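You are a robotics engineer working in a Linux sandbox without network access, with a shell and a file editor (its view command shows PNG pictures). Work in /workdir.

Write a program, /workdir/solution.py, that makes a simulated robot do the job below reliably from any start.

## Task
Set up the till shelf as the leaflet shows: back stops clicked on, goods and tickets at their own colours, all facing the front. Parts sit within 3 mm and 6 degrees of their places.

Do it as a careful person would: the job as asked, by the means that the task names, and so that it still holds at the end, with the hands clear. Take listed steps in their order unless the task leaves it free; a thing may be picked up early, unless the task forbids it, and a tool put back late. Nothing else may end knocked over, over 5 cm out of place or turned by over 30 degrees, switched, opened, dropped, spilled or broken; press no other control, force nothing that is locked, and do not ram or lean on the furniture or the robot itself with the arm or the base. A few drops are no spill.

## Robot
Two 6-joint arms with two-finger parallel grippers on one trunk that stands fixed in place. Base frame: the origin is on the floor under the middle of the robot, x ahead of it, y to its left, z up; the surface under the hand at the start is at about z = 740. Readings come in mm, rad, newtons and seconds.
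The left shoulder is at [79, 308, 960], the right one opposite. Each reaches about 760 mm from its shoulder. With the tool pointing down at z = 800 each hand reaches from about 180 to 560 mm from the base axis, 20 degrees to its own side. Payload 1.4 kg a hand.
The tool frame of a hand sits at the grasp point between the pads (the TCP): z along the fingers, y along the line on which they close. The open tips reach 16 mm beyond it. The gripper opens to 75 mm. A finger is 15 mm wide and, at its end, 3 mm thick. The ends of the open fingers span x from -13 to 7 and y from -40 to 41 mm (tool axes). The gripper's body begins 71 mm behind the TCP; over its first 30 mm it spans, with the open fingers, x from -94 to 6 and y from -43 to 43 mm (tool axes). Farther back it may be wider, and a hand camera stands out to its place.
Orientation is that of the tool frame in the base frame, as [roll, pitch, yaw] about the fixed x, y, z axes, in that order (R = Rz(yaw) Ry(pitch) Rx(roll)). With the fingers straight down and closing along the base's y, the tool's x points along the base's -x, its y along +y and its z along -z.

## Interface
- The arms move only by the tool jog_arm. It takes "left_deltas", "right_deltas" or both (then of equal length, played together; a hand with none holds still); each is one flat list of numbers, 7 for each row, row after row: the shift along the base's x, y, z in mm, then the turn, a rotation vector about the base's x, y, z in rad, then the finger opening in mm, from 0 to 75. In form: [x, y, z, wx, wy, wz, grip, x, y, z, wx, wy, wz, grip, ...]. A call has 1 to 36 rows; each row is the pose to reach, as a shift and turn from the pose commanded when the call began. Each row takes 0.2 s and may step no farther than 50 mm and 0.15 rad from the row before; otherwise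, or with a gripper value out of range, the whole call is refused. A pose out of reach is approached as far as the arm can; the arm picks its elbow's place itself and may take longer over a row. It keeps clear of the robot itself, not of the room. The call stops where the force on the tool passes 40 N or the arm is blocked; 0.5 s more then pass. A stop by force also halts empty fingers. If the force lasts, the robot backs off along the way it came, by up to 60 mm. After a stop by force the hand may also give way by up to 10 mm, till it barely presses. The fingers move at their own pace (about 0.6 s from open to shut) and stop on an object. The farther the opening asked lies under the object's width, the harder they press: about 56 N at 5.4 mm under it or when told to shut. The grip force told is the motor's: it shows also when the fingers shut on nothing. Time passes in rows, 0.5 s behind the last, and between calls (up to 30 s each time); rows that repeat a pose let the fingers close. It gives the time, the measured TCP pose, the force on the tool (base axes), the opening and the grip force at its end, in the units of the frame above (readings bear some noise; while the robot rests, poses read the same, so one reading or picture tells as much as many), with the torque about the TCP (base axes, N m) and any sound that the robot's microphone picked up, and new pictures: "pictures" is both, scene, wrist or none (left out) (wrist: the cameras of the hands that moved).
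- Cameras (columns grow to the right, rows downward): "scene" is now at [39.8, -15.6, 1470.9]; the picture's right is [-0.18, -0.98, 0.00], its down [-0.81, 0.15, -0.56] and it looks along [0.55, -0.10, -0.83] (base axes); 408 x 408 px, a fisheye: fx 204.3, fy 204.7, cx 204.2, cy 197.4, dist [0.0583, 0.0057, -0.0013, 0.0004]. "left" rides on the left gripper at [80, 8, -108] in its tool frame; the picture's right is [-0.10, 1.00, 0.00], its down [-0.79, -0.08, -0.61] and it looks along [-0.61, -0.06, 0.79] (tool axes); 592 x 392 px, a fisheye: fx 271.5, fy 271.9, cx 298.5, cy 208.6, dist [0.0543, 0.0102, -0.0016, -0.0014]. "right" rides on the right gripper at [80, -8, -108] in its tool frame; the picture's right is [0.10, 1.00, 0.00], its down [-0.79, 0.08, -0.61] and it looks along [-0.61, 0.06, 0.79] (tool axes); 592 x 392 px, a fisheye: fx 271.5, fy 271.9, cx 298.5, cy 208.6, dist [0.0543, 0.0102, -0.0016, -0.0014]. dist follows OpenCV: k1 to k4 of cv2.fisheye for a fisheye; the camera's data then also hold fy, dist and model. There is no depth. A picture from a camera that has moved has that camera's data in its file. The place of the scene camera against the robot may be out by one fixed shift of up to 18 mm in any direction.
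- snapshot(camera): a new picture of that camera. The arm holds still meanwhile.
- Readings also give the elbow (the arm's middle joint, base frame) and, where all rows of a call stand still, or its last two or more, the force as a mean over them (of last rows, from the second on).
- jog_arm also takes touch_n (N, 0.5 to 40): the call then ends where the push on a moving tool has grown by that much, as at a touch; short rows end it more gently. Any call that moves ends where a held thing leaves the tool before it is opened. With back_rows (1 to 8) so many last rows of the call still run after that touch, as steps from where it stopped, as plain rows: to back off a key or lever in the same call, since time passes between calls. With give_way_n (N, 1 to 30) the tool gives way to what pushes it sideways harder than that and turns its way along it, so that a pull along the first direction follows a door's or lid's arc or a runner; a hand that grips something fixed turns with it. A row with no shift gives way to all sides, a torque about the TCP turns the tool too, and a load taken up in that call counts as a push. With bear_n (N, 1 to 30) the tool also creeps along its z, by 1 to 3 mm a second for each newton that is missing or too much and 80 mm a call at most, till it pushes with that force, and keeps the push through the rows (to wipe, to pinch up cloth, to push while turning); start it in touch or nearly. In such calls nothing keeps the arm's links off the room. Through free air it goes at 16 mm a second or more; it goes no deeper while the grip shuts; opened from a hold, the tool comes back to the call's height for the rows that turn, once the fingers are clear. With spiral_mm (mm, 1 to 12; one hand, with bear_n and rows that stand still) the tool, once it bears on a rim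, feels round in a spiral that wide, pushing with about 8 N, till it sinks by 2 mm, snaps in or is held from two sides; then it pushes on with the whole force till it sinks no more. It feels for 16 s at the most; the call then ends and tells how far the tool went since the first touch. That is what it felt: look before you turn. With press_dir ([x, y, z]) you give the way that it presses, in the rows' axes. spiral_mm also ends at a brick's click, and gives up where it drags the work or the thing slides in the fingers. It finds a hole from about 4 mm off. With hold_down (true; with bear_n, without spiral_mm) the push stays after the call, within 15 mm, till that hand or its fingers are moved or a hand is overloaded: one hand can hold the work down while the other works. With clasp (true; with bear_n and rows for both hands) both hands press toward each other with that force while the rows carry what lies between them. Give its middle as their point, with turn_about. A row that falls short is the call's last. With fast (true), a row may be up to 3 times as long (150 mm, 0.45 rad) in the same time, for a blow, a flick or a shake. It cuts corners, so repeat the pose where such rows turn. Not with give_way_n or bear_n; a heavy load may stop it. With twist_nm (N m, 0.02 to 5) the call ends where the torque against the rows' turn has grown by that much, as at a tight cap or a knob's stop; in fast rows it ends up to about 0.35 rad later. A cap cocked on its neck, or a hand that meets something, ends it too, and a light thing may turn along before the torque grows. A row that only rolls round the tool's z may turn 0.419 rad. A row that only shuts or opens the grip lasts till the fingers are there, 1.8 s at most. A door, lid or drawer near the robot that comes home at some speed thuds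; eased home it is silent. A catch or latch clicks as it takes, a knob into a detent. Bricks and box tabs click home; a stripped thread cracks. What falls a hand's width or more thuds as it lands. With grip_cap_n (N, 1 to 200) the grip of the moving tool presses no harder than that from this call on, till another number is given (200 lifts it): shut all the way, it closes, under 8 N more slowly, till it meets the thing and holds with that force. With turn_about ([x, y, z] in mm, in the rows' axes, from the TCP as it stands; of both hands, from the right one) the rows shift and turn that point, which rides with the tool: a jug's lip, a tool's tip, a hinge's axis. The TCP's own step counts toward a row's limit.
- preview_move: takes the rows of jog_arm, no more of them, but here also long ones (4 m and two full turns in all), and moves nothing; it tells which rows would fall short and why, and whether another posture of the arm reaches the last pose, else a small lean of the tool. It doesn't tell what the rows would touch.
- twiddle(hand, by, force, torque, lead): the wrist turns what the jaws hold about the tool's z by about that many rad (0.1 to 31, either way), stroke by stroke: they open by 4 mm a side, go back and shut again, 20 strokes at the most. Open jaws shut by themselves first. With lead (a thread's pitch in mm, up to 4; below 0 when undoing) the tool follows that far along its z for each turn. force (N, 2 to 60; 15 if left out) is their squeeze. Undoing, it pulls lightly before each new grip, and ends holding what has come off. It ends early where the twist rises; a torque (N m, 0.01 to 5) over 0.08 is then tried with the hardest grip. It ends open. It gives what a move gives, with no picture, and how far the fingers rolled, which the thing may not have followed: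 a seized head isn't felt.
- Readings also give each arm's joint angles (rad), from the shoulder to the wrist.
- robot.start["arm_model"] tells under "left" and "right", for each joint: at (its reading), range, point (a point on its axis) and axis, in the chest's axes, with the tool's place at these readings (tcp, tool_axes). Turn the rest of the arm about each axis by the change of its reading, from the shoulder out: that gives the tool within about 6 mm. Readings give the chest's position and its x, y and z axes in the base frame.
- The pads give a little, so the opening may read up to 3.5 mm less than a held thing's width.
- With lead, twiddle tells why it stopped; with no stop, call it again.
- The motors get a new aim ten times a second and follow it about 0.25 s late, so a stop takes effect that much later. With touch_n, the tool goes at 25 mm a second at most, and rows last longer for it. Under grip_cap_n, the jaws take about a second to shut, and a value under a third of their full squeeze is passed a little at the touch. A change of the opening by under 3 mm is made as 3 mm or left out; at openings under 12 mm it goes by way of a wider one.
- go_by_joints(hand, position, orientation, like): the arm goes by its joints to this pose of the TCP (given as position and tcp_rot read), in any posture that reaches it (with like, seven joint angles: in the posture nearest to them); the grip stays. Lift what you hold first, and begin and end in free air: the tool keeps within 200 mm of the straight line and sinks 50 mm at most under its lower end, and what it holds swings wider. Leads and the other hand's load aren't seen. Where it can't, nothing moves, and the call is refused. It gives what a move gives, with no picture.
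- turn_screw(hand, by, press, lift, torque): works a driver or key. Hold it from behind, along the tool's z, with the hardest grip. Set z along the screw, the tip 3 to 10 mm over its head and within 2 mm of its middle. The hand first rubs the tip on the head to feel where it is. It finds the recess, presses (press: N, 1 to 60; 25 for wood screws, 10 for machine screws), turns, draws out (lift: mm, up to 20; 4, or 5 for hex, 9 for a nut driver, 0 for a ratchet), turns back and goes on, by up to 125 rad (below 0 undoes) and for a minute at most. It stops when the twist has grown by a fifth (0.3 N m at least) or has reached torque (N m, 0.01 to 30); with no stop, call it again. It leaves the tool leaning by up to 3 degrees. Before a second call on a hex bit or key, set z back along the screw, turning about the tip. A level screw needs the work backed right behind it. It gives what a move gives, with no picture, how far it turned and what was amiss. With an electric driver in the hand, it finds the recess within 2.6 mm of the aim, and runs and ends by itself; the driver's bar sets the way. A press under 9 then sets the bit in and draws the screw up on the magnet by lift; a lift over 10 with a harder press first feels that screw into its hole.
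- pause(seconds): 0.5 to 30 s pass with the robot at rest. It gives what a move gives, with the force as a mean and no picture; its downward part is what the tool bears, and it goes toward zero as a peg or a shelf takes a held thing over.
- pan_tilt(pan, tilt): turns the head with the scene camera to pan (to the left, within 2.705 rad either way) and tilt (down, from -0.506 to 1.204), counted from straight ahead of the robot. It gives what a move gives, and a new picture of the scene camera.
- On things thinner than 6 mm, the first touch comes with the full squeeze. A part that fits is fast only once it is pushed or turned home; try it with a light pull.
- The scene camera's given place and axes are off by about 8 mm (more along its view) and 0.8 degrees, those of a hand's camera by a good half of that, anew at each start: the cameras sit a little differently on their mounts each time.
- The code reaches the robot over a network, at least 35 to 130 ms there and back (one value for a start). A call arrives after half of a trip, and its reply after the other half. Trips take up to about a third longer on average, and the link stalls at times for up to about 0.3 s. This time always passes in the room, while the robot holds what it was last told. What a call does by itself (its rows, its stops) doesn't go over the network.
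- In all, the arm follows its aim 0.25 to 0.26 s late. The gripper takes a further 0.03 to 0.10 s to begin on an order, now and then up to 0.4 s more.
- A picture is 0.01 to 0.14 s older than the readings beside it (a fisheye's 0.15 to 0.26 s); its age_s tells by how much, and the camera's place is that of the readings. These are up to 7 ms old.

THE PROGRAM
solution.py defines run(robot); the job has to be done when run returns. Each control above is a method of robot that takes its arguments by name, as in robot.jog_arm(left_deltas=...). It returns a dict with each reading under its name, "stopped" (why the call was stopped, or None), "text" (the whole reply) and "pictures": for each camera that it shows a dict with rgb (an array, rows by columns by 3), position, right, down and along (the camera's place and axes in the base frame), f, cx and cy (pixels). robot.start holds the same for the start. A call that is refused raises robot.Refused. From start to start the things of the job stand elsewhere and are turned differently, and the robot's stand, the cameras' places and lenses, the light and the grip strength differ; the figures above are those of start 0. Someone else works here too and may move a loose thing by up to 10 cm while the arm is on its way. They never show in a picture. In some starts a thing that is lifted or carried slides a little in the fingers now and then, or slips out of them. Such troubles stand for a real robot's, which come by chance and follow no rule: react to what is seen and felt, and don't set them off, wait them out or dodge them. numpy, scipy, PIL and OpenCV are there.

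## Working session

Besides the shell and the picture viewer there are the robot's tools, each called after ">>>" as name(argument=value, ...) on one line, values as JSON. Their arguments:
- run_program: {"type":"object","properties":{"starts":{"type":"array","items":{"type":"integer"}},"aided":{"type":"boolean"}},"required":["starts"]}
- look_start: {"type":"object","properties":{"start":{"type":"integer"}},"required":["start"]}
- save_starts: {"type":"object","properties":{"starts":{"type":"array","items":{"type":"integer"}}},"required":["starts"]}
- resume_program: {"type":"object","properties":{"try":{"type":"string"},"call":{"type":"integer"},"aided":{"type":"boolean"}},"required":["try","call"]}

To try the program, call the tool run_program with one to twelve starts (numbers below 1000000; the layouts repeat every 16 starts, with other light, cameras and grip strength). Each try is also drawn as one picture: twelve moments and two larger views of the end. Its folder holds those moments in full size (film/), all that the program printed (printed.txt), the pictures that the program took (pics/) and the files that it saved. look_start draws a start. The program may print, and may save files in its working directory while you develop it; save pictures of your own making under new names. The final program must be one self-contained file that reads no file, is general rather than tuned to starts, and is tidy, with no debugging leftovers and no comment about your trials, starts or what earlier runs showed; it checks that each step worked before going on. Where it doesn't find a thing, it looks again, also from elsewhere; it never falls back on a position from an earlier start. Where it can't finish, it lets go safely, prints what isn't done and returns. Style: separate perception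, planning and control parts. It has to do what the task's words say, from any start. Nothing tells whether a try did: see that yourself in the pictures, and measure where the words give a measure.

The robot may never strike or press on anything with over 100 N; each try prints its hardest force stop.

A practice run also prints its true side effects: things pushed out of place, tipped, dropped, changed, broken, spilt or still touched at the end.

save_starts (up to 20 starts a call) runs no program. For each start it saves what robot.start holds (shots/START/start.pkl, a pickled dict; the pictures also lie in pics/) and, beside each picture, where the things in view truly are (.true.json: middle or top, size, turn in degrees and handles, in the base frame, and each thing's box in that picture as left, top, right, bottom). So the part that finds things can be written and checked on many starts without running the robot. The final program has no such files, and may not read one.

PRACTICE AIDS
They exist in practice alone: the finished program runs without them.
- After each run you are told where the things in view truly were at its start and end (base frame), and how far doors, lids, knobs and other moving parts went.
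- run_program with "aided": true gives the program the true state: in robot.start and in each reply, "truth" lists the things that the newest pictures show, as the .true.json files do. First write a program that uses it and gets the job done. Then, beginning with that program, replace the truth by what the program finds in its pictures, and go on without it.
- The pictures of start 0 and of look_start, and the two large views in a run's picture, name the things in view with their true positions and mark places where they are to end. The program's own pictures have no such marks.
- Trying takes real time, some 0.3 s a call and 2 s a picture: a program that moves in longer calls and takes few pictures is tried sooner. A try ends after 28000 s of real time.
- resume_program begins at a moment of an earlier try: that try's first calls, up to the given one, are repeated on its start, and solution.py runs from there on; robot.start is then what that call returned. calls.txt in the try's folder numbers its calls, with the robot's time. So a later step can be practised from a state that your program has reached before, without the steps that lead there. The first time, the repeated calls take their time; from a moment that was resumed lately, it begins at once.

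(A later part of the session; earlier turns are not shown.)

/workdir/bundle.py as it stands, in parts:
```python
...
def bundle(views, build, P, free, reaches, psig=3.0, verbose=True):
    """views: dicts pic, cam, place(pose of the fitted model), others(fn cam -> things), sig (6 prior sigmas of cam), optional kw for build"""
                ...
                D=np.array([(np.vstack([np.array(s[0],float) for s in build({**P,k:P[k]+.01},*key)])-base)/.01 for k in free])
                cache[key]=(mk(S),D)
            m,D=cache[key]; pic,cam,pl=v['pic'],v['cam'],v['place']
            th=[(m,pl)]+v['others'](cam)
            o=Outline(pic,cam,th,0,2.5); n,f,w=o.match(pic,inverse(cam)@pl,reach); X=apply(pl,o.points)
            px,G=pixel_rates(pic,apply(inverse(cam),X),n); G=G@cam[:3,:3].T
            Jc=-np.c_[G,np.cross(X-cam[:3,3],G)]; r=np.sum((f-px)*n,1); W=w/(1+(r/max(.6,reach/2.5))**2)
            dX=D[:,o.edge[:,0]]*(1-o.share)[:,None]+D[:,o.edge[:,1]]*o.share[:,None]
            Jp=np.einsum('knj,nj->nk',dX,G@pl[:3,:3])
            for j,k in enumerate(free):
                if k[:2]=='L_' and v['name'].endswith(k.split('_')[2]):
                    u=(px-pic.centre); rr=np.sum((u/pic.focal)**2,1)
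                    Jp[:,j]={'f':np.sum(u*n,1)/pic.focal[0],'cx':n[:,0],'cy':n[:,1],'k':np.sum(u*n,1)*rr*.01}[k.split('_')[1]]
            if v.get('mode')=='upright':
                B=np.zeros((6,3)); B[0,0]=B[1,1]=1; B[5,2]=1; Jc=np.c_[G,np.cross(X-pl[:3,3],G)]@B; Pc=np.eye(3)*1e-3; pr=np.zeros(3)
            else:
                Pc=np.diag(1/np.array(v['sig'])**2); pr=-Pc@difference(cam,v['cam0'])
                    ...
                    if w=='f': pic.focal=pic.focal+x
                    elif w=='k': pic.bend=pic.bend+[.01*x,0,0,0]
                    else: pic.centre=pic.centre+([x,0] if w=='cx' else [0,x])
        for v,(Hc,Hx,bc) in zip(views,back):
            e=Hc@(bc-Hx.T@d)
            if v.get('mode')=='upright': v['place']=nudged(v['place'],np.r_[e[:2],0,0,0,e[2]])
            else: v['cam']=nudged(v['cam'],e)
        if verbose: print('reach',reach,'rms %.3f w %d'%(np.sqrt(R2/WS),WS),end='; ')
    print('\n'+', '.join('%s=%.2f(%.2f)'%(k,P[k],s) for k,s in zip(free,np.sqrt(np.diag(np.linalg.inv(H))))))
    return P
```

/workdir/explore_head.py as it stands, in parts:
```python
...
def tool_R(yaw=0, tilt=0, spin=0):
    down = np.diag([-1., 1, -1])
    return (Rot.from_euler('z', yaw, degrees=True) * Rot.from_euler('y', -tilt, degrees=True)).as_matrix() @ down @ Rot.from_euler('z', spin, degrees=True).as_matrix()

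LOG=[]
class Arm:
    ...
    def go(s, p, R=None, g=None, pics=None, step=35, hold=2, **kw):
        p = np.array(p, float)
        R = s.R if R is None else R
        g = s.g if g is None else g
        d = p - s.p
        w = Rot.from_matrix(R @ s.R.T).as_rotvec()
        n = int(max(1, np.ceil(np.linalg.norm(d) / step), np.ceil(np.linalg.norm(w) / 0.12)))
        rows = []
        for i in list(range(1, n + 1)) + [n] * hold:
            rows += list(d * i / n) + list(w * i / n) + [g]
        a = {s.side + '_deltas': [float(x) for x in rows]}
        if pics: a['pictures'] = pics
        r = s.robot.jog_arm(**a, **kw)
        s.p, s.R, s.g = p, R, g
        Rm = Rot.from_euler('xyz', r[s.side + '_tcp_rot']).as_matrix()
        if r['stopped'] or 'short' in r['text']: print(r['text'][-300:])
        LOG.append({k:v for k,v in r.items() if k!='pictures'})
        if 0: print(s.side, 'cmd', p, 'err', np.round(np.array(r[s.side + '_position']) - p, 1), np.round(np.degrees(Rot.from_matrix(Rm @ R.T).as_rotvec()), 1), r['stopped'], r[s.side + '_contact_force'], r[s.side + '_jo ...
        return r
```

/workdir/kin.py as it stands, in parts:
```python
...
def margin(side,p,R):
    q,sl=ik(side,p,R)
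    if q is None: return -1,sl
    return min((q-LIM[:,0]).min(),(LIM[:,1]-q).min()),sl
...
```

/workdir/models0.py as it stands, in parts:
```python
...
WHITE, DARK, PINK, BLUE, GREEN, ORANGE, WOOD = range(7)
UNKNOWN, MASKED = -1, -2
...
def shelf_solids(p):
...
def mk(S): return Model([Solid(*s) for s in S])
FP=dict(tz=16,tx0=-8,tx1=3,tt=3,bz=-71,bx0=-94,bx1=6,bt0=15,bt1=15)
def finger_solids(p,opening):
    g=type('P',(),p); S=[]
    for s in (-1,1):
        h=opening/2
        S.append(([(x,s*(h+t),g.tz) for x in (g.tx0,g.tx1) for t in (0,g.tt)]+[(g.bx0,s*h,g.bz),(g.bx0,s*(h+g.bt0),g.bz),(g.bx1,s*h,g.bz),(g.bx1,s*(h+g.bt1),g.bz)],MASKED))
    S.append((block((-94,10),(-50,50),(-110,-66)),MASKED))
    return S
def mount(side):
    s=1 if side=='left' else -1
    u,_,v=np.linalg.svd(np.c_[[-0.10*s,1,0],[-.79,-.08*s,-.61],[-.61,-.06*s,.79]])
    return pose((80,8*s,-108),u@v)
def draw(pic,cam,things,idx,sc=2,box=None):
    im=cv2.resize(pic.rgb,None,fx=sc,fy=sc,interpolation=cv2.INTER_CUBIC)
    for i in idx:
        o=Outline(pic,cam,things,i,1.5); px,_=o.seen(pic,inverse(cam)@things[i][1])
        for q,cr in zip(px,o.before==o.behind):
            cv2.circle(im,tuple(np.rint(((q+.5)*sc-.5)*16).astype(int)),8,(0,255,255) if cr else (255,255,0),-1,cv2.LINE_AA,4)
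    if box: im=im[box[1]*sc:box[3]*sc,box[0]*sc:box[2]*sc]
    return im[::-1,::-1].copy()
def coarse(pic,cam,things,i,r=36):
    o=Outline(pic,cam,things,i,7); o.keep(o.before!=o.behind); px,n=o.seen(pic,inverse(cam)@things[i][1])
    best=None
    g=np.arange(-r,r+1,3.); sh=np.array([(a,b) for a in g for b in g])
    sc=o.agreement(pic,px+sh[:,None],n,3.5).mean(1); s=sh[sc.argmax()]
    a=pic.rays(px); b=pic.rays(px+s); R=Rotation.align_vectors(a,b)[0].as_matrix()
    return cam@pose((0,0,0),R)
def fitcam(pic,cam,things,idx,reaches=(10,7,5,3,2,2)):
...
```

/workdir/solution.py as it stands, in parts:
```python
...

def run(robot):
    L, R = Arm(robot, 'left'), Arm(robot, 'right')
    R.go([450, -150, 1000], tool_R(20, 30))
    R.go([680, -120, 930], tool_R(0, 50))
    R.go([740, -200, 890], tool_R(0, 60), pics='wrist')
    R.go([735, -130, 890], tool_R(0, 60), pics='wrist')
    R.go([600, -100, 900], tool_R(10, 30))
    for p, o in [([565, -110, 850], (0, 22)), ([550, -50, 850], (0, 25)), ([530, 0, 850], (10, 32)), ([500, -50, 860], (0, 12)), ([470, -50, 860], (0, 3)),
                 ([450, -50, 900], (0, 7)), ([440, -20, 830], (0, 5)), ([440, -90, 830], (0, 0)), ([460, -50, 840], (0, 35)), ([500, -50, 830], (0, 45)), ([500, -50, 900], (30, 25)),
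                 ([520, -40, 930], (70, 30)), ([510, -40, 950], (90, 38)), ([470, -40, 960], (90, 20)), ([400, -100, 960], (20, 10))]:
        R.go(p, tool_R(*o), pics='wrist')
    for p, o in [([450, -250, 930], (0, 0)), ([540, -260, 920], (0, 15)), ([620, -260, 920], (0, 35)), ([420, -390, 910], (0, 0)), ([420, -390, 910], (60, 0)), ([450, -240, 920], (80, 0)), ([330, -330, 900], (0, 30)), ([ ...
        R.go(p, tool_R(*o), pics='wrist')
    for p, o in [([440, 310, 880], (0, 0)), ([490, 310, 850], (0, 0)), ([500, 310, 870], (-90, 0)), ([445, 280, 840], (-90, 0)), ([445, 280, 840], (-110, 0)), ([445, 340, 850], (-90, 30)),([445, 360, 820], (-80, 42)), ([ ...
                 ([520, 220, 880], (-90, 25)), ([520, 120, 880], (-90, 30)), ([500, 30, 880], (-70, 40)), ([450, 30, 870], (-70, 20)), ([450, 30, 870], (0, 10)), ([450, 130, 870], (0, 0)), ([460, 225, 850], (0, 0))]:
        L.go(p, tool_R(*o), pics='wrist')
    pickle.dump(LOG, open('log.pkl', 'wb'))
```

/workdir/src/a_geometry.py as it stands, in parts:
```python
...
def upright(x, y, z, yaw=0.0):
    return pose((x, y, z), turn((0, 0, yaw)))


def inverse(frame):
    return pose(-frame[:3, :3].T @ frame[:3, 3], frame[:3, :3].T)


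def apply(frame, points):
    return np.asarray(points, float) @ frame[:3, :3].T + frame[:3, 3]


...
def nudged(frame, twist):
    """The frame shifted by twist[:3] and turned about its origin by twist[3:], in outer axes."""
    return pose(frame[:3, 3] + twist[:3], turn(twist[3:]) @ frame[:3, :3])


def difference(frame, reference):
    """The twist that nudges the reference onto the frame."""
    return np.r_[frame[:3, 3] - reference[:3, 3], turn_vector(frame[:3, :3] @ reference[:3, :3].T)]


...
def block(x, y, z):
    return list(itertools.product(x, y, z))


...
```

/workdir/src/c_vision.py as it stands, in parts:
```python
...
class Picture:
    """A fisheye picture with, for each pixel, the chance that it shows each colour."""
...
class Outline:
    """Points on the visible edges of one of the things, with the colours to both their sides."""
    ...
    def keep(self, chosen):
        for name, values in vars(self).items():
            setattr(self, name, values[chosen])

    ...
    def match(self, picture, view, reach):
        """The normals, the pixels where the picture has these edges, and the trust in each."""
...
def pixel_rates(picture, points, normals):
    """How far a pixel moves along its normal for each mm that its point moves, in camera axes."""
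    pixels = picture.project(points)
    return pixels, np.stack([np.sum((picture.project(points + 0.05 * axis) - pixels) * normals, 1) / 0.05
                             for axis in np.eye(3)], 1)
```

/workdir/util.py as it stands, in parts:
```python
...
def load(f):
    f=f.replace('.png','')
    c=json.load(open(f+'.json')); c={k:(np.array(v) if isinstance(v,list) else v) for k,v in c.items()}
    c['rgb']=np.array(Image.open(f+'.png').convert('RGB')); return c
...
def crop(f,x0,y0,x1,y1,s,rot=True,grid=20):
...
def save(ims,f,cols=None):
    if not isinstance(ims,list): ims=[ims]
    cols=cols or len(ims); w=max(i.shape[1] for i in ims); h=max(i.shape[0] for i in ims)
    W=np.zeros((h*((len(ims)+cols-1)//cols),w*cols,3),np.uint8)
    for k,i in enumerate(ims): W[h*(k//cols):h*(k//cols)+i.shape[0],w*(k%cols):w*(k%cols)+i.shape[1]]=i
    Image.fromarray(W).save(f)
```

```bash
cd /workdir
python3 - <<'E'
head=open('explore_head.py').read().replace("LOG.append({k:v for k,v in r.items() if k!='pictures'})","LOG.append({'side':s.side,'cp':p,'cR':R,'pic':pics,**{k:v for k,v in r.items() if k!='pictures'}})")
open('explore_head.py','w').write(head)
body='''
def run(robot):
    L, R = Arm(robot, 'left'), Arm(robot, 'right')
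    L.go([380, 330, 900], tool_R(0, 0)); R.go([340, -100, 930], tool_R(0, 0))
    for g in (75, 55, 40, 25, 10, 0):
        L.go(L.p, g=g, pics='wrist', hold=4); R.go(R.p, g=g, pics='wrist', hold=4)
    R.go([400, -150, 930], tool_R(70, 45), g=75)
    L.go([420, 130, 900], tool_R(0, 30), g=75)
    R.go([380, -60, 960], tool_R(90, 55), pics='both')
    R.go([380, -20, 930], tool_R(90, 60), pics='wrist')
    L.go([420, 130, 900], tool_R(-90, 20), g=75)
    R.go([400, -30, 930], tool_R(90, 60), pics='wrist')
    L.go([400, 300, 950], tool_R(0, 20))
    R.go([420, -100, 930], tool_R(20, 30))
    c = np.array([520., -50, 880])
    R.go(c, tool_R(0, 35), pics='wrist')
    for ax in (1, 2, 0):
        for d in (2, 4, 6, 8, 12, 16, 14, 12, 10, 8, 6, 4, 0, -4):
            R.go(c + np.eye(3)[ax] * d, pics='wrist' if d in (16, 8, -4) else None, hold=0)
    for k in range(4):
        LOG.append({'side': 'right', 'cp': R.p, 'cR': R.R, 'pic': None, **robot.pause(seconds=1)}); LOG[-1].pop('pictures', 0)
    for yaw in (2, 4, 8, 6, 4, 0, -4):
        R.go(c, tool_R(yaw, 35), pics='wrist', hold=0)
    for sp in (2, 4, 8, 6, 4, 0, -4):
        R.go(c, tool_R(0, 35, sp), pics='wrist', hold=0)
    for t in (37, 39, 43, 41, 39, 35, 31):
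        R.go(c, tool_R(0, t), pics='wrist', hold=0)
    pickle.dump(LOG, open('log.pkl', 'wb'))
'''
open('solution.py','w').write(head+body)
from kin import *
for s,p,o in (('right',[400,-150,930],(70,45)),('right',[380,-60,960],(90,55)),('right',[380,-20,930],(90,60)),('right',[400,-30,930],(90,60)),('left',[420,130,900],(-90,20)),('left',[420,130,900],(0,30)),('right',[536,-50,880],(0,31)),('right',[340,-100,930],(0,0))): print(margin(s,p,tool_R(*o)))
E
```

```text
(np.float64(0.8967074256343454), np.float64(195.3833695114941))
(np.float64(0.6728955511487138), np.float64(165.68174141371082))
(np.float64(0.6466287383370604), np.float64(188.11252473008017))
(np.float64(0.6183129402864466), np.float64(172.06321434397893))
(np.float64(0.5605374878743912), np.float64(110.59075789942756))
(np.float64(1.0129598783635516), np.float64(166.62109939070353))
(np.float64(0.8073033886024505), np.float64(49.53367246271199))
(np.float64(0.322889554361224), np.float64(98.66146425054461))
```

>>> run_program(starts=[0])

```text
start 0: the program ran to its end; ended at 108 s after 90 calls; force stops 0; side effects: none; picture: runs/005_start0/film.png
truly, at the start (base frame, mm): shelf divider middle [540.0, 153.0, 775.0], turned -90.0 degrees; shelf divider middle [540.0, 107.0, 775.0], turned -90.0 degrees; bubble mix bottle middle [539.0, -269.0, 801.0], turned -85.0 degrees; bubble mix bottle middle [639.0, -370.0, 801.0], turned -102.0 degrees; pink price ticket middle [585.0, 225.0, 769.0], turned -90.0 degrees; cotton bud box middle [637.0, -256.0, 799.0], turned -115.0 degrees; cotton bud box middle [435.0, -390.0, 799.0], turned -98.0 degrees; blue price ticket middle [465.0, 225.0, 769.0], turned -90.0 degrees; hand gel bottle middle [465.0, -243.0, 803.0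], turned -109.0 degrees; hand gel bottle middle [540.0, -378.0, 803.0], turned -106.0 degrees; green price ticket middle [525.0, 225.0, 769.0], turned -90.0 degrees; back stop middle [443.0, 295.0, 774.0], turned -82.0 degrees; back stop middle [540.0, 312.0, 774.0], turned -81.0 degrees; back stop middle [727.0, 272.0, 774.0], turned -95.0 degrees; till shelf middle [534.0, -50.0, 774.0], turned -90.0 degrees
truly, at the end (base frame, mm): shelf divider middle [540.0, 153.0, 775.0], turned -90.0 degrees; shelf divider middle [540.0, 107.0, 775.0], turned -90.0 degrees; bubble mix bottle middle [539.0, -269.0, 801.0], turned -85.0 degrees; bubble mix bottle middle [639.0, -370.0, 801.0], turned -102.0 degrees; pink price ticket middle [585.0, 225.0, 769.0], turned -90.0 degrees; cotton bud box middle [637.0, -256.0, 799.0], turned -115.0 degrees; cotton bud box middle [435.0, -390.0, 799.0], turned -98.0 degrees; blue price ticket middle [465.0, 225.0, 769.0], turned -90.0 degrees; hand gel bottle middle [465.0, -243.0, 803.0], turned -109.0 degrees; hand gel bottle middle [540.0, -378.0, 803.0], turned -106.0 degrees; green price ticket middle [525.0, 225.0, 769.0], turned -90.0 degrees; back stop middle [443.0, 295.0, 774.0], turned -82.0 degrees; back stop middle [540.0, 312.0, 774.0], turned -81.0 degrees; back stop middle [727.0, 272.0, 774.0], turned -95.0 degrees; till shelf middle [534.0, -50.0, 774.0], turned -90.0 degrees; leaflet middle [843.0, -94.0, 873.0], turned -77.0 degrees
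```

```bash
cd /workdir; cat > tmp/t3.py <<'E'
import sys; sys.path.insert(0,'/workdir')
from bundle import *; import pickle, kin, glob
np.set_printoptions(precision=1,suppress=True,linewidth=170)
L=pickle.load(open('runs/005_start0/log.pkl','rb'))
pics=sorted(f[:-4] for f in glob.glob('runs/005_start0/pics/*_right.png'))[1:]
P,_=pickle.load(open('tmp/shelf2.pkl','rb')); sh=mk(shelf_solids(P)); fi=mk(finger_solids({**FP,'tx0':-13,'tx1':7,'tt':8,'tz':22,'bt0':28,'bt1':28},68))
k=0
for i,r in enumerate(L):
    s=r['side']; f=None
    if r['pic'] and s=='right': f=pics[k]; k+=1
    if i<22: 
        if f: print(i,f[-9:],end=' ')
        continue
    Rm=Rotation.from_euler('xyz',r[s+'_tcp_rot']).as_matrix()
    qc=kin.ik(s,r['cp'],r['cR'])[0]; qm=kin.ik(s,r[s+'_position'],Rm)[0]
    print(i,'cmd',r['cp']-[520,-50,880],'meas',np.array(r[s+'_position'])-[520,-50,880],'dq mrad',np.round((qc-qm)*1000).astype(int),'F',np.round(r[s+'_contact_force']).astype(int),end=' ')
    if f:
        pic=Picture(util.load(f)); cam=pic.reported; th=lambda cam:[(sh,upright(540,-50,740)),(fi,cam@inverse(mount(s)))]
        cam=coarse(pic,cam,th(cam),0); cam,e,n=fitcam(pic,cam,th(cam),[0]); cam,e,n=fitcam(pic,cam,th(cam),[0],(3,2,2,1.5))
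        d=difference(cam@inverse(mount(s)),pic.reported@inverse(mount(s))); print('true-read',d[:3],d[3:]/DEG,end='')
    print()
E
python3 tmp/t3.py
```

```text
3 005_right 5 007_right 7 010_right 9 013_right 11 015_right 13 018_right 16 022_right 17 023_right 19 026_right 22 cmd [0. 0. 0.] meas [-6.2 -5.3 -1.2] dq mrad [  6  28 -50  19  17  19] F [-4 -4 -1] true-read [-9.   2.8  3.8] [ 1.3 -0.6  0.8]
23 cmd [0. 2. 0.] meas [-2.9 -2.6  2.3] dq mrad [  8  30 -43  24  15  18] F [-4 -2  0] 
24 cmd [0. 4. 0.] meas [-2.   1.4  3.2] dq mrad [  6  28 -39  27  14  16] F [-4 -3  0] 
25 cmd [0. 6. 0.] meas [-0.7  3.3  4.3] dq mrad [  7  30 -40  32  15  18] F [-4 -4 -2] 
26 cmd [0. 8. 0.] meas [-0.8  5.1  4.2] dq mrad [  7  29 -37  29  15  18] F [-4 -4 -1] true-read [-8.   2.3  5.3] [ 1.4 -0.9  0.5]
27 cmd [ 0. 12.  0.] meas [-0.8 10.5  6. ] dq mrad [  6  31 -35  28  17  19] F [-4 -3  0] 
28 cmd [ 0. 16.  0.] meas [-1.1 13.   4.9] dq mrad [  7  33 -41  30  17  19] F [-5 -3  0] true-read [-8.   1.3  5.2] [ 1.4 -0.9  0.5]
29 cmd [ 0. 14.  0.] meas [-1.  13.2  5.4] dq mrad [  4  27 -29  22  14  14] F [-4 -3 -1] 
30 cmd [ 0. 12.  0.] meas [-0.4 12.5  5.5] dq mrad [  1  23 -22  20  11  10] F [-1 -2 -1] 
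31 cmd [ 0. 10.  0.] meas [-0.3 11.7  5.2] dq mrad [ -1  19 -17  17   9   7] F [-1 -1  0] 
32 cmd [0. 8. 0.] meas [ 0.3 11.1  5.4] dq mrad [-3 13 -7 12  8  5] F [-1  0  1] true-read [-9.3  5.6  4.9] [ 1.4 -0.9  0.8]
33 cmd [0. 6. 0.] meas [ 0.4 10.8  5.4] dq mrad [-6  9  1  7  6  1] F [0 1 1] 
34 cmd [0. 4. 0.] meas [-0.6  9.5  3.9] dq mrad [-8  5  4  2  3 -2] F [2 1 1] 
35 cmd [0. 0. 0.] meas [-2.2  4.4 -1.1] dq mrad [-8 -4  4 -4  1 -7] F [2 2 0] 
36 cmd [ 0. -4.  0.] meas [-1.7 -0.4 -3.3] dq mrad [ -7 -13  12 -10  -2 -13] F [3 2 1] true-read [-10.6   9.5   5.5] [ 1.5 -0.9  1.2]
37 cmd [0. 0. 2.] meas [-2.   0.1 -3.4] dq mrad [-1 -5 -9  5  2 -7] F [1 1 0] 
38 cmd [0. 0. 4.] meas [-2.1  0.2 -3.3] dq mrad [ -1  -7 -14  12   2  -7] F [2 0 1] 
39 cmd [0. 0. 6.] meas [-1.9  0.  -3.2] dq mrad [ -1  -9 -19  18   2  -6] F [1 0 0] 
40 cmd [0. 0. 8.] meas [-2.5 -0.2 -3.4] dq mrad [ -2 -12 -22  21   0  -8] F [-1  0 -1] true-read [-8.3  5.5  4.7] [ 1.5 -1.   0.6]
41 cmd [ 0.  0. 12.] meas [-3.3 -1.2 -2.5] dq mrad [ -1 -14 -29  25   1  -6] F [-2 -1 -2] 
42 cmd [ 0.  0. 16.] meas [-3.7 -1.7 -0.8] dq mrad [  0 -18 -30  23   1  -6] F [-1 -1 -1] true-read [-9.4  5.5  3. ] [ 1.4 -0.8  0.7]
43 cmd [ 0.  0. 14.] meas [-4.  -2.  -0.8] dq mrad [  0 -17 -22  12   0  -7] F [ 0  0 -2] 
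44 cmd [ 0.  0. 12.] meas [-4.1 -1.5 -0.7] dq mrad [ -1 -14 -20   9   0  -7] F [-1  0 -1] 
45 cmd [ 0.  0. 10.] meas [-4.2 -1.3 -0.7] dq mrad [ -1 -12 -15   3   1  -5] F [ 0  0 -1] 
46 cmd [0. 0. 8.] meas [-4.2 -1.2 -0.7] dq mrad [ -2 -10 -10  -4   1  -5] F [ 0  1 -1] true-read [-8.4  5.   4.5] [ 1.4 -0.8  0.6]
47 cmd [0. 0. 6.] meas [-3.9 -0.9 -0.6] dq mrad [ -2  -9  -4 -10  -1  -7] F [0 0 0] 
48 cmd [0. 0. 4.] meas [-2.4  0.1  0.1] dq mrad [-3 -7  1 -9 -2 -8] F [0 0 0] 
49 cmd [0. 0. 0.] meas [-0.2  0.9  0. ] dq mrad [-1 -3  7 -7  2 -5] F [2 2 0] 
50 cmd [ 0.  0. -4.] meas [ 0.5  1.5 -0.8] dq mrad [ -1   1  11 -10   1  -6] F [2 2 1] true-read [-9.   5.1  5.2] [ 1.4 -0.8  0.7]
51 cmd [2. 0. 0.] meas [ 0.1  0.5 -2.8] dq mrad [ -2   4 -19  15   0  -7] F [-1  0  0] 
52 cmd [4. 0. 0.] meas [ 0.3  0.4 -2.8] dq mrad [ -4  10 -29  18  -2 -11] F [-2 -1  0] 
53 cmd [6. 0. 0.] meas [ 1.3  0.8 -1.4] dq mrad [ -6  17 -35  20  -4 -13] F [-2 -2 -1] 
54 cmd [8. 0. 0.] meas [4.6 2.6 3.2] dq mrad [ -8  24 -33  24  -4 -14] F [-4 -3 -1] true-read [-11.5   4.8   2.1] [ 1.2 -0.5  0.8]
55 cmd [12.  0.  0.] meas [9.9 2.1 7.5] dq mrad [ -6  32 -33  25  -6 -15] F [-4 -3  0] 
56 cmd [16.  0.  0.] meas [14.   3.3  6.9] dq mrad [ -8  28 -29  24  -7 -16] F [-5 -3 -1] true-read [-12.    5.5   5.2] [ 1.4 -0.9  0.8]
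57 cmd [14.  0.  0.] meas [13.9  2.8  6.7] dq mrad [ -6  21 -17  18  -6 -12] F [-4 -2  0] 
58 cmd [12.  0.  0.] meas [13.7  2.9  6.8] dq mrad [ -4  14  -5  14  -5 -10] F [ 0 -1  0] 
59 cmd [10.  0.  0.] meas [13.5  3.   6.8] dq mrad [-2  9  3 13 -5 -9] F [2 2 1] 
60 cmd [8. 0. 0.] meas [12.2  3.   5.7] dq mrad [-2  1 13  5 -5 -7] F [3 2 0] true-read [-8.   5.7  5.7] [ 1.5 -1.1  0.7]
61 cmd [6. 0. 0.] meas [7.8 0.9 0.2] dq mrad [ 0 -4  6  3 -3 -4] F [2 1 1] 
62 cmd [4. 0. 0.] meas [ 3.9 -0.8 -4.7] dq mrad [  1 -10   2  -1  -2  -4] F [3 2 1] 
63 cmd [0. 0. 0.] meas [ -0.2  -2.6 -10.1] dq mrad [  4 -23   6  -4   0   1] F [4 2 1] 
64 cmd [-4.  0.  0.] meas [ -5.2  -4.2 -16.7] dq mrad [  6 -34   2  -2   3   6] F [4 3 0] true-read [-5.1  4.1  6.9] [ 1.6 -1.2  0.4]
65 cmd [-4.  0.  0.] meas [ -5.   -3.8 -15.7] dq mrad [  6 -32   1   0   2   4] F [ 5  4 -1] 
66 cmd [-4.  0.  0.] meas [ -5.1  -3.8 -15.7] dq mrad [  6 -32   0   0   2   4] F [4 3 0] 
67 cmd [-4.  0.  0.] meas [ -5.3  -3.7 -15.6] dq mrad [  5 -31  -1   0   3   5] F [5 3 0] 
68 cmd [-4.  0.  0.] meas [ -5.4  -3.6 -15.6] dq mrad [  5 -31  -1   0   3   4] F [4 2 0] 
69 cmd [0. 0. 0.] meas [ -4.1  -4.  -15.4] dq mrad [  0 -25  -8  -6 -14 -20] F [2 2 0] true-read [-8.9  4.   3.9] [ 1.4 -0.8 -0.1]
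70 cmd [0. 0. 0.] meas [ -2.7  -2.  -15. ] dq mrad [ -3 -31   3  -7 -17 -22] F [2 2 0] true-read [-9.4  3.7  3.9] [ 1.3 -0.7 -0.3]
71 cmd [0. 0. 0.] meas [ -2.5   1.1 -15.2] dq mrad [ -8 -40  17 -16 -17 -28] F [ 4  4 -1] true-read [-9.3  4.5  4.6] [ 1.2 -1.  -1.3]
72 cmd [0. 0. 0.] meas [ -2.    1.6 -14.8] dq mrad [ -2 -34   7   0  10  15] F [3 3 0] true-read [-9.6  5.1  4.2] [ 1.4 -0.7  0.9]
73 cmd [0. 0. 0.] meas [ -1.8   1.3 -14.4] dq mrad [  0 -27  -5  14  17  24] F [ 2  0 -1] true-read [-9.6  5.1  4. ] [ 1.3 -0.6  1.7]
74 cmd [0. 0. 0.] meas [ -4.1  -1.9 -14.6] dq mrad [  4 -16 -23  18  21  27] F [-1 -2 -2] true-read [-6.9  6.6  4.5] [ 1.7 -1.1  2.6]
75 cmd [0. 0. 0.] meas [-2.5 -2.7 -9.5] dq mrad [  7  -2 -31  27  22  31] F [-2 -2 -1] true-read [-8.9  2.9 -0.5] [ 1.3 -0.4  2.5]
76 cmd [0. 0. 0.] meas [-3.  -3.2 -9.1] dq mrad [ -2 -20   6 -20 -15 -14] F [ 1  1 -1] true-read [-7.7  3.9  4.4] [ 1.  -1.1  0.2]
77 cmd [0. 0. 0.] meas [-1.3 -2.2 -8.5] dq mrad [ -3 -23  13 -15 -13  16] F [ 4  2 -1] true-read [-8.9  5.4  4.4] [ 1.3 -0.8  0.7]
78 cmd [0. 0. 0.] meas [ -2.9  -1.2 -12.2] dq mrad [ -6 -29  10 -13 -12  22] F [4 3 0] true-read [-7.9  6.1  6. ] [ 0.7 -1.1  1.6]
79 cmd [0. 0. 0.] meas [ -3.   -0.8 -12.1] dq mrad [ -4 -25   2  -8 -11 -14] F [2 1 0] true-read [-8.7  6.2  4.6] [ 1.3 -0.8  0.6]
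80 cmd [0. 0. 0.] meas [ -3.1  -1.7 -12.2] dq mrad [ -2 -23  -2  -7  -8 -18] F [0 0 0] true-read [-8.9  6.7  4.5] [ 1.8 -0.9 -0.2]
81 cmd [0. 0. 0.] meas [ -4.   -3.  -12.5] dq mrad [  0 -15 -17   3  -7 -25] F [ 0  0 -1] true-read [-8.   6.2  4.5] [ 2.4 -0.9 -1.1]
82 cmd [0. 0. 0.] meas [ -4.3  -4.6 -12.2] dq mrad [  4  -9 -26   8  -3 -28] F [-3 -1 -1] true-read [-8.1  4.9  4.1] [ 2.4 -0.8 -1. ]
83 cmd [0. 0. 0.] meas [ -2.9  -3.4 -14.6] dq mrad [  5 -36  19 -27  12  23] F [3 3 0] true-read [-8.   2.8  7.3] [ 0.7 -0.5  1.3]
84 cmd [0. 0. 0.] meas [ -5.   -2.7 -15.9] dq mrad [  5 -31   8 -24  19  10] F [4 3 0] true-read [-6.1  2.9  4.2] [1.2 0.1 0.5]
85 cmd [0. 0. 0.] meas [ -6.1  -1.8 -17.9] dq mrad [  5 -38  17 -40  25  -3] F [4 3 0] true-read [-7.4  1.6  4.8] [1.4 0.6 0.6]
86 cmd [0. 0. 0.] meas [ -2.7  -1.8 -15.2] dq mrad [  0 -18 -28  31   1   4] F [ 0  0 -1] true-read [-8.4  4.8  4.2] [ 1.5 -1.1  0.7]
87 cmd [0. 0. 0.] meas [ 0.3 -1.  -4.1] dq mrad [ -3  -1 -21  29 -14  10] F [-2 -2  0] true-read [-12.9   3.1  -3.2] [ 0.9 -0.7  0.8]
88 cmd [0. 0. 0.] meas [ 5.6  2.7 14.8] dq mrad [ -4  32 -17  41 -14  19] F [-4 -2  0] true-read [-15.8   4.   -4.6] [ 0.3 -1.2  0.8]
89 cmd [0. 0. 0.] meas [3.  2.1 9.8] dq mrad [ -8  29 -26  39 -20  14] F [-4 -2 -1] true-read [-11.2   5.7   4.3] [ 1.2 -2.4  1.1]
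```

```bash
cd /workdir
ls runs/005_start0/pics/*.png | head -22 | xargs -n1 basename | tr '\n' ' '; python3 -c "
from util import *
p='runs/005_start0/pics/'
save([crop(p+'022_right.png',150,100,450,300,3),crop(p+'023_right.png',150,100,450,300,3),crop(p+'026_right.png',150,100,450,300,3),crop(p+'004_left.png',90,130,530,392,2.05),crop(p+'013_right.png',90,130,530,392,2.05),crop(p+'017_left.png',90,130,530,392,2.05)],'tmp/a.png',2)"
```

```text
000_left.png 000_right.png 000_scene.png 003_left.png 005_right.png 006_left.png 007_right.png 009_left.png 010_right.png 011_left.png 013_right.png 014_left.png 015_right.png 017_left.png 018_right.png 022_right.png 022_scene.png 023_right.png 026_right.png 030_right.png 035_right.png 037_right.png Traceback (most recent call last):
  File "<string>", line 4, in <module>
    save([crop(p+'022_right.png',150,100,450,300,3),crop(p+'023_right.png',150,100,450,300,3),crop(p+'026_right.png',150,100,450,300,3),crop(p+'004_left.png',90,130,530,392,2.05),crop(p+'013_right.png',90,130,530,392,2.05),crop(p+'017_left.png',90,130,530,392,2.05)],'tmp/a.png',2)
                                                                                                                                        ~~~~^^^^^^^^^^^^^^^^^^^^^^^^^^^^^^^^^^^^^^
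  File "/workdir/util.py", line 25, in crop
    im=np.array(Image.open(f).convert('RGB'))
                ~~~~~~~~~~^^^
    fp = builtins.open(filename, "rb")
FileNotFoundError: [Errno 2] No such file or directory: 'runs/005_start0/pics/004_left.png'
```

```bash
cd /workdir; python3 -c "
from util import *
p='runs/005_start0/pics/'
save([crop(p+'022_right.png',150,60,450,260,3),crop(p+'023_right.png',150,60,450,260,3),crop(p+'026_right.png',150,60,450,260,3),crop(p+'003_left.png',90,130,530,392,2.05),crop(p+'005_right.png',90,130,530,392,2.05),crop(p+'014_left.png',90,130,530,392,2.05)],'tmp/a.png',2)"
```

```text
(no output)
```

View /workdir/tmp/a.png

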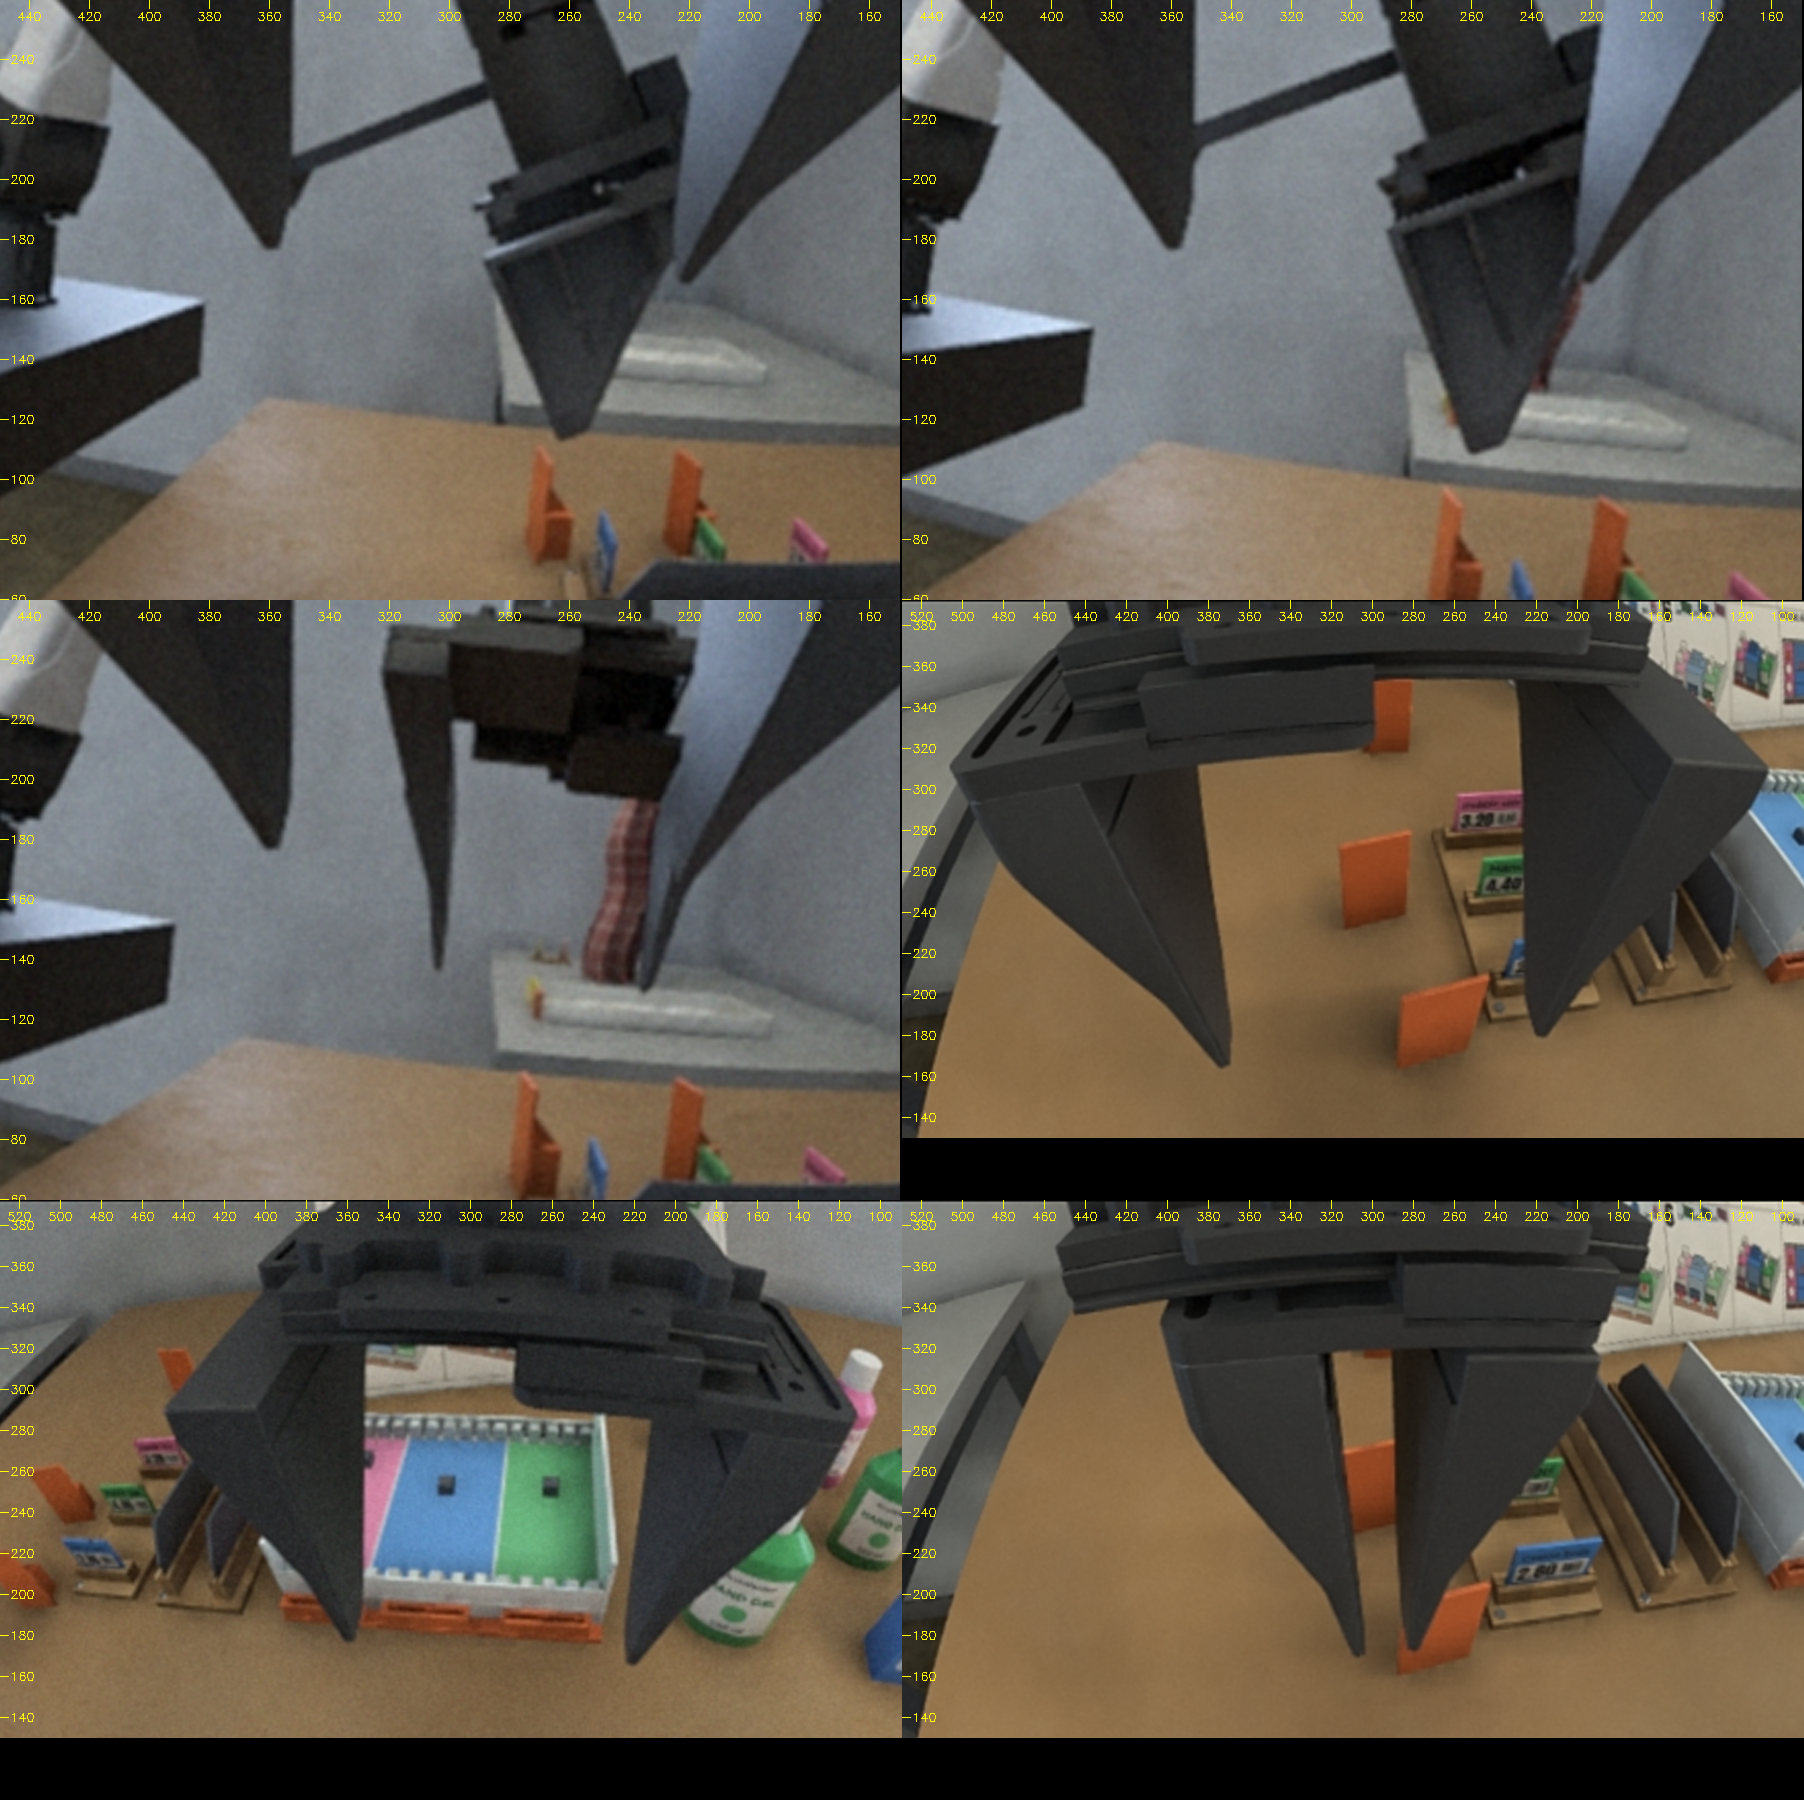

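```bash
cd /workdir; cat > tmp/t4.py <<'E'
import sys; sys.path.insert(0,'/workdir')
from bundle import *; import pickle
np.set_printoptions(precision=1,suppress=True,linewidth=170)
F2=dict(tz=16,tx0=-7,tx1=5,tt=2.2,kz=-4,kx0=-18,kx1=5.5,kt=5.5,bz=-58,bx0=-60,bx1=7,bt=20,bt0=12,gap=0)
def fingers(p,opening,colour=DARK):
    g=type('P',(),p); S=[]
    for s in (-1,1):
        h=opening/2+g.gap
        tip=[(x,s*(h+t),g.tz) for x in (g.tx0,g.tx1) for t in (0,g.tt)]
        kink=[(x,s*(h+t),g.kz) for x in (g.kx0,g.kx1) for t in (0,g.kt)]
        base=[(g.bx0,s*h,g.bz),(g.bx0,s*(h+g.bt0),g.bz),(g.bx1,s*h,g.bz),(g.bx1,s*(h+g.bt),g.bz)]
        S+=[(tip+kink,colour),(kink+base,colour)]
    return S
body=mk([(block((-94,12),(-75,75),(-110,-50)),MASKED)])
V=[]
p='runs/005_start0/pics/'
for side,ks in (('left',(3,6,9,11,14)),('right',(5,7,10,13,15))):
    for k,g in zip(ks,(75,55,40,25,10)): V.append(dict(name=p+'%03d_%s'%(k,side),kw=(g,),grp=side))
L=pickle.load(open('runs/005_start0/log.pkl','rb')); print([(r[r['side']+'_opening']) for r in L[2:14]])
for s in range(1,16):
    for side in ('left','right'): V.append(dict(name=f'shots/{s}/pics/000_{side}',kw=(75,),grp=(s,side)))
for v in V: v['pic']=Picture(util.load(v['name'])); v['side']=v['name'].split('_')[-1]
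cams={v['grp']:mount(v['side']) for v in V}
P=dict(F2); free=[k for k in P if k not in ('tz','bz','bt0','gap')]
def prior(side):
    R=mount(side)[:3,:3]; H=np.zeros((6,6)); H[:3,:3]=R@np.diag(1/np.array([3,3,7.])**2)@R.T; H[3:,3:]=np.eye(3)/(.4*DEG)**2; return H
for reach in (22,16,12,8,8,6,5,4,3,2,2,2,1.5,1.5):
    G=list(cams); nf=len(free); N=nf+6*len(G); H=np.zeros((N,N)); b=np.zeros(N)
    H[:nf,:nf]=np.eye(nf)/(5**2 if reach<10 else .01); b[:nf]=[(F2[k]-P[k])/25 for k in free]
    for j,g in enumerate(G):
        side=g if isinstance(g,str) else g[1]; sl=slice(nf+6*j,nf+6*j+6); H[sl,sl]+=prior(side); b[sl]-=prior(side)@difference(cams[g],mount(side))
    R2=WS=0
    for v in V:
        S=fingers(P,*v['kw']); m=mk(S); base=m.points
        D=np.array([(np.vstack([np.array(s[0],float) for s in fingers({**P,k:P[k]+.01},*v['kw'])])-base)/.01 for k in free])
        cam,pic=cams[v['grp']],v['pic']; o=Outline(pic,cam,[(m,np.eye(4)),(body,np.eye(4))],0,2.5)
        o.keep(o.before!=o.behind)
        n,f,w=o.match(pic,inverse(cam),reach); X=o.points; px,Gm=pixel_rates(pic,apply(inverse(cam),X),n); Gm=Gm@cam[:3,:3].T
        r=np.sum((f-px)*n,1); W=.3*w/(1+(r/max(.6,reach/2.5))**2)
        J=np.zeros((len(r),N)); j=G.index(v['grp']); J[:,nf+6*j:nf+6*j+6]=-np.c_[Gm,np.cross(X-cam[:3,3],Gm)]
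        J[:,:nf]=np.einsum('knj,nj->nk',D[:,o.edge[:,0]]*(1-o.share)[:,None]+D[:,o.edge[:,1]]*o.share[:,None],Gm)
        H+=J.T@(J*W[:,None]); b+=J.T@(W*r); R2+=(W*r*r).sum(); WS+=W.sum(); v['stat']=(np.sqrt((W*r*r).sum()/W.sum()),W.sum()/.3/len(W))
    d=np.linalg.solve(H,b)
    for k,x in zip(free,d): P[k]+=x
    for j,g in enumerate(G): cams[g]=nudged(cams[g],d[nf+6*j:nf+6*j+6])
print('rms',np.sqrt(R2/WS),', '.join('%s=%.2f(%.2f)'%(k,P[k],s) for k,s in zip(free,np.sqrt(np.diag(np.linalg.inv(H))))))
D=[]
for g in cams:
    side=g if isinstance(g,str) else g[1]; d=difference(cams[g],mount(side)); R=mount(side)[:3,:3]; D.append(np.r_[R.T@d[:3],R.T@d[3:]/DEG])
D=np.array(D); print(D[:8],'\nmean',D.mean(0),'std',D.std(0),'max',abs(D).max(0)); print(np.array([v['stat'] for v in V]).T*10)
pickle.dump((P,cams),open('tmp/fing.pkl','wb'))
util.save([draw(V[i]['pic'],cams[V[i]['grp']],[(mk(fingers(P,*V[i]['kw'])),np.eye(4)),(body,np.eye(4))],[0],2,(90,140,530,340)) for i in (0,3,5,18)],'tmp/a.png',2)
E
python3 tmp/t4.py
```

```text
[75.0, 75.0, 55.0, 55.0, 40.0, 40.0, 25.0, 25.0, 10.0, 10.0, 0.0, 0.0]
rms 0.2006141612904275 tx0=-5.41(0.77), tx1=6.80(0.66), tt=2.74(0.16), kz=-10.78(0.48), kx0=-25.53(0.76), kx1=6.82(0.69), kt=7.43(0.21), bx0=-56.70(4.13), bx1=7.28(0.82), bt=26.56(0.60)
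[[ 1.8  1.2 11.4  0.1 -0.1  0.2]
 [ 4.6  3.  -6.1 -0.2  0.1  0.1]
 [ 0.5  1.4  2.6  0.   0.  -0. ]
 [ 1.  -1.  12.4  0.  -0.  -0.3]
 [-3.9  2.5  4.1 -0.1 -0.1  0.2]
 [-2.2 -0.3 -0.5 -0.   0.   0.3]
 [-3.1 -4.7 -2.   0.3 -0.1  0.1]
 [-0.2 -1.9 -3.3  0.   0.2  0.5]] 
mean [-0.4 -0.   0.4 -0.  -0.   0.1] std [2.3 2.2 5.8 0.1 0.1 0.2] max [ 4.6  4.7 12.4  0.3  0.2  0.5]
[[2.2 2.2 2.2 1.7 2.6 2.2 2.  2.  2.3 2.3 2.1 2.2 2.  2.  1.8 2.  1.7 1.9 1.8 1.8 2.2 1.9 2.6 2.1 2.1 1.9 2.3 1.8 2.1 1.8 1.6 2.1 2.  1.9 1.8 2.2 1.7 1.9 1.6 1.8]
 [5.8 5.3 5.  6.  4.5 7.  7.3 7.3 6.8 7.1 2.3 5.5 2.8 4.7 5.8 7.4 4.9 7.1 6.8 7.5 3.8 4.3 2.2 7.  6.6 7.5 5.1 7.3 7.6 8.4 4.2 6.4 5.7 7.7 3.  6.9 4.3 7.9 6.6 8.2]]
```

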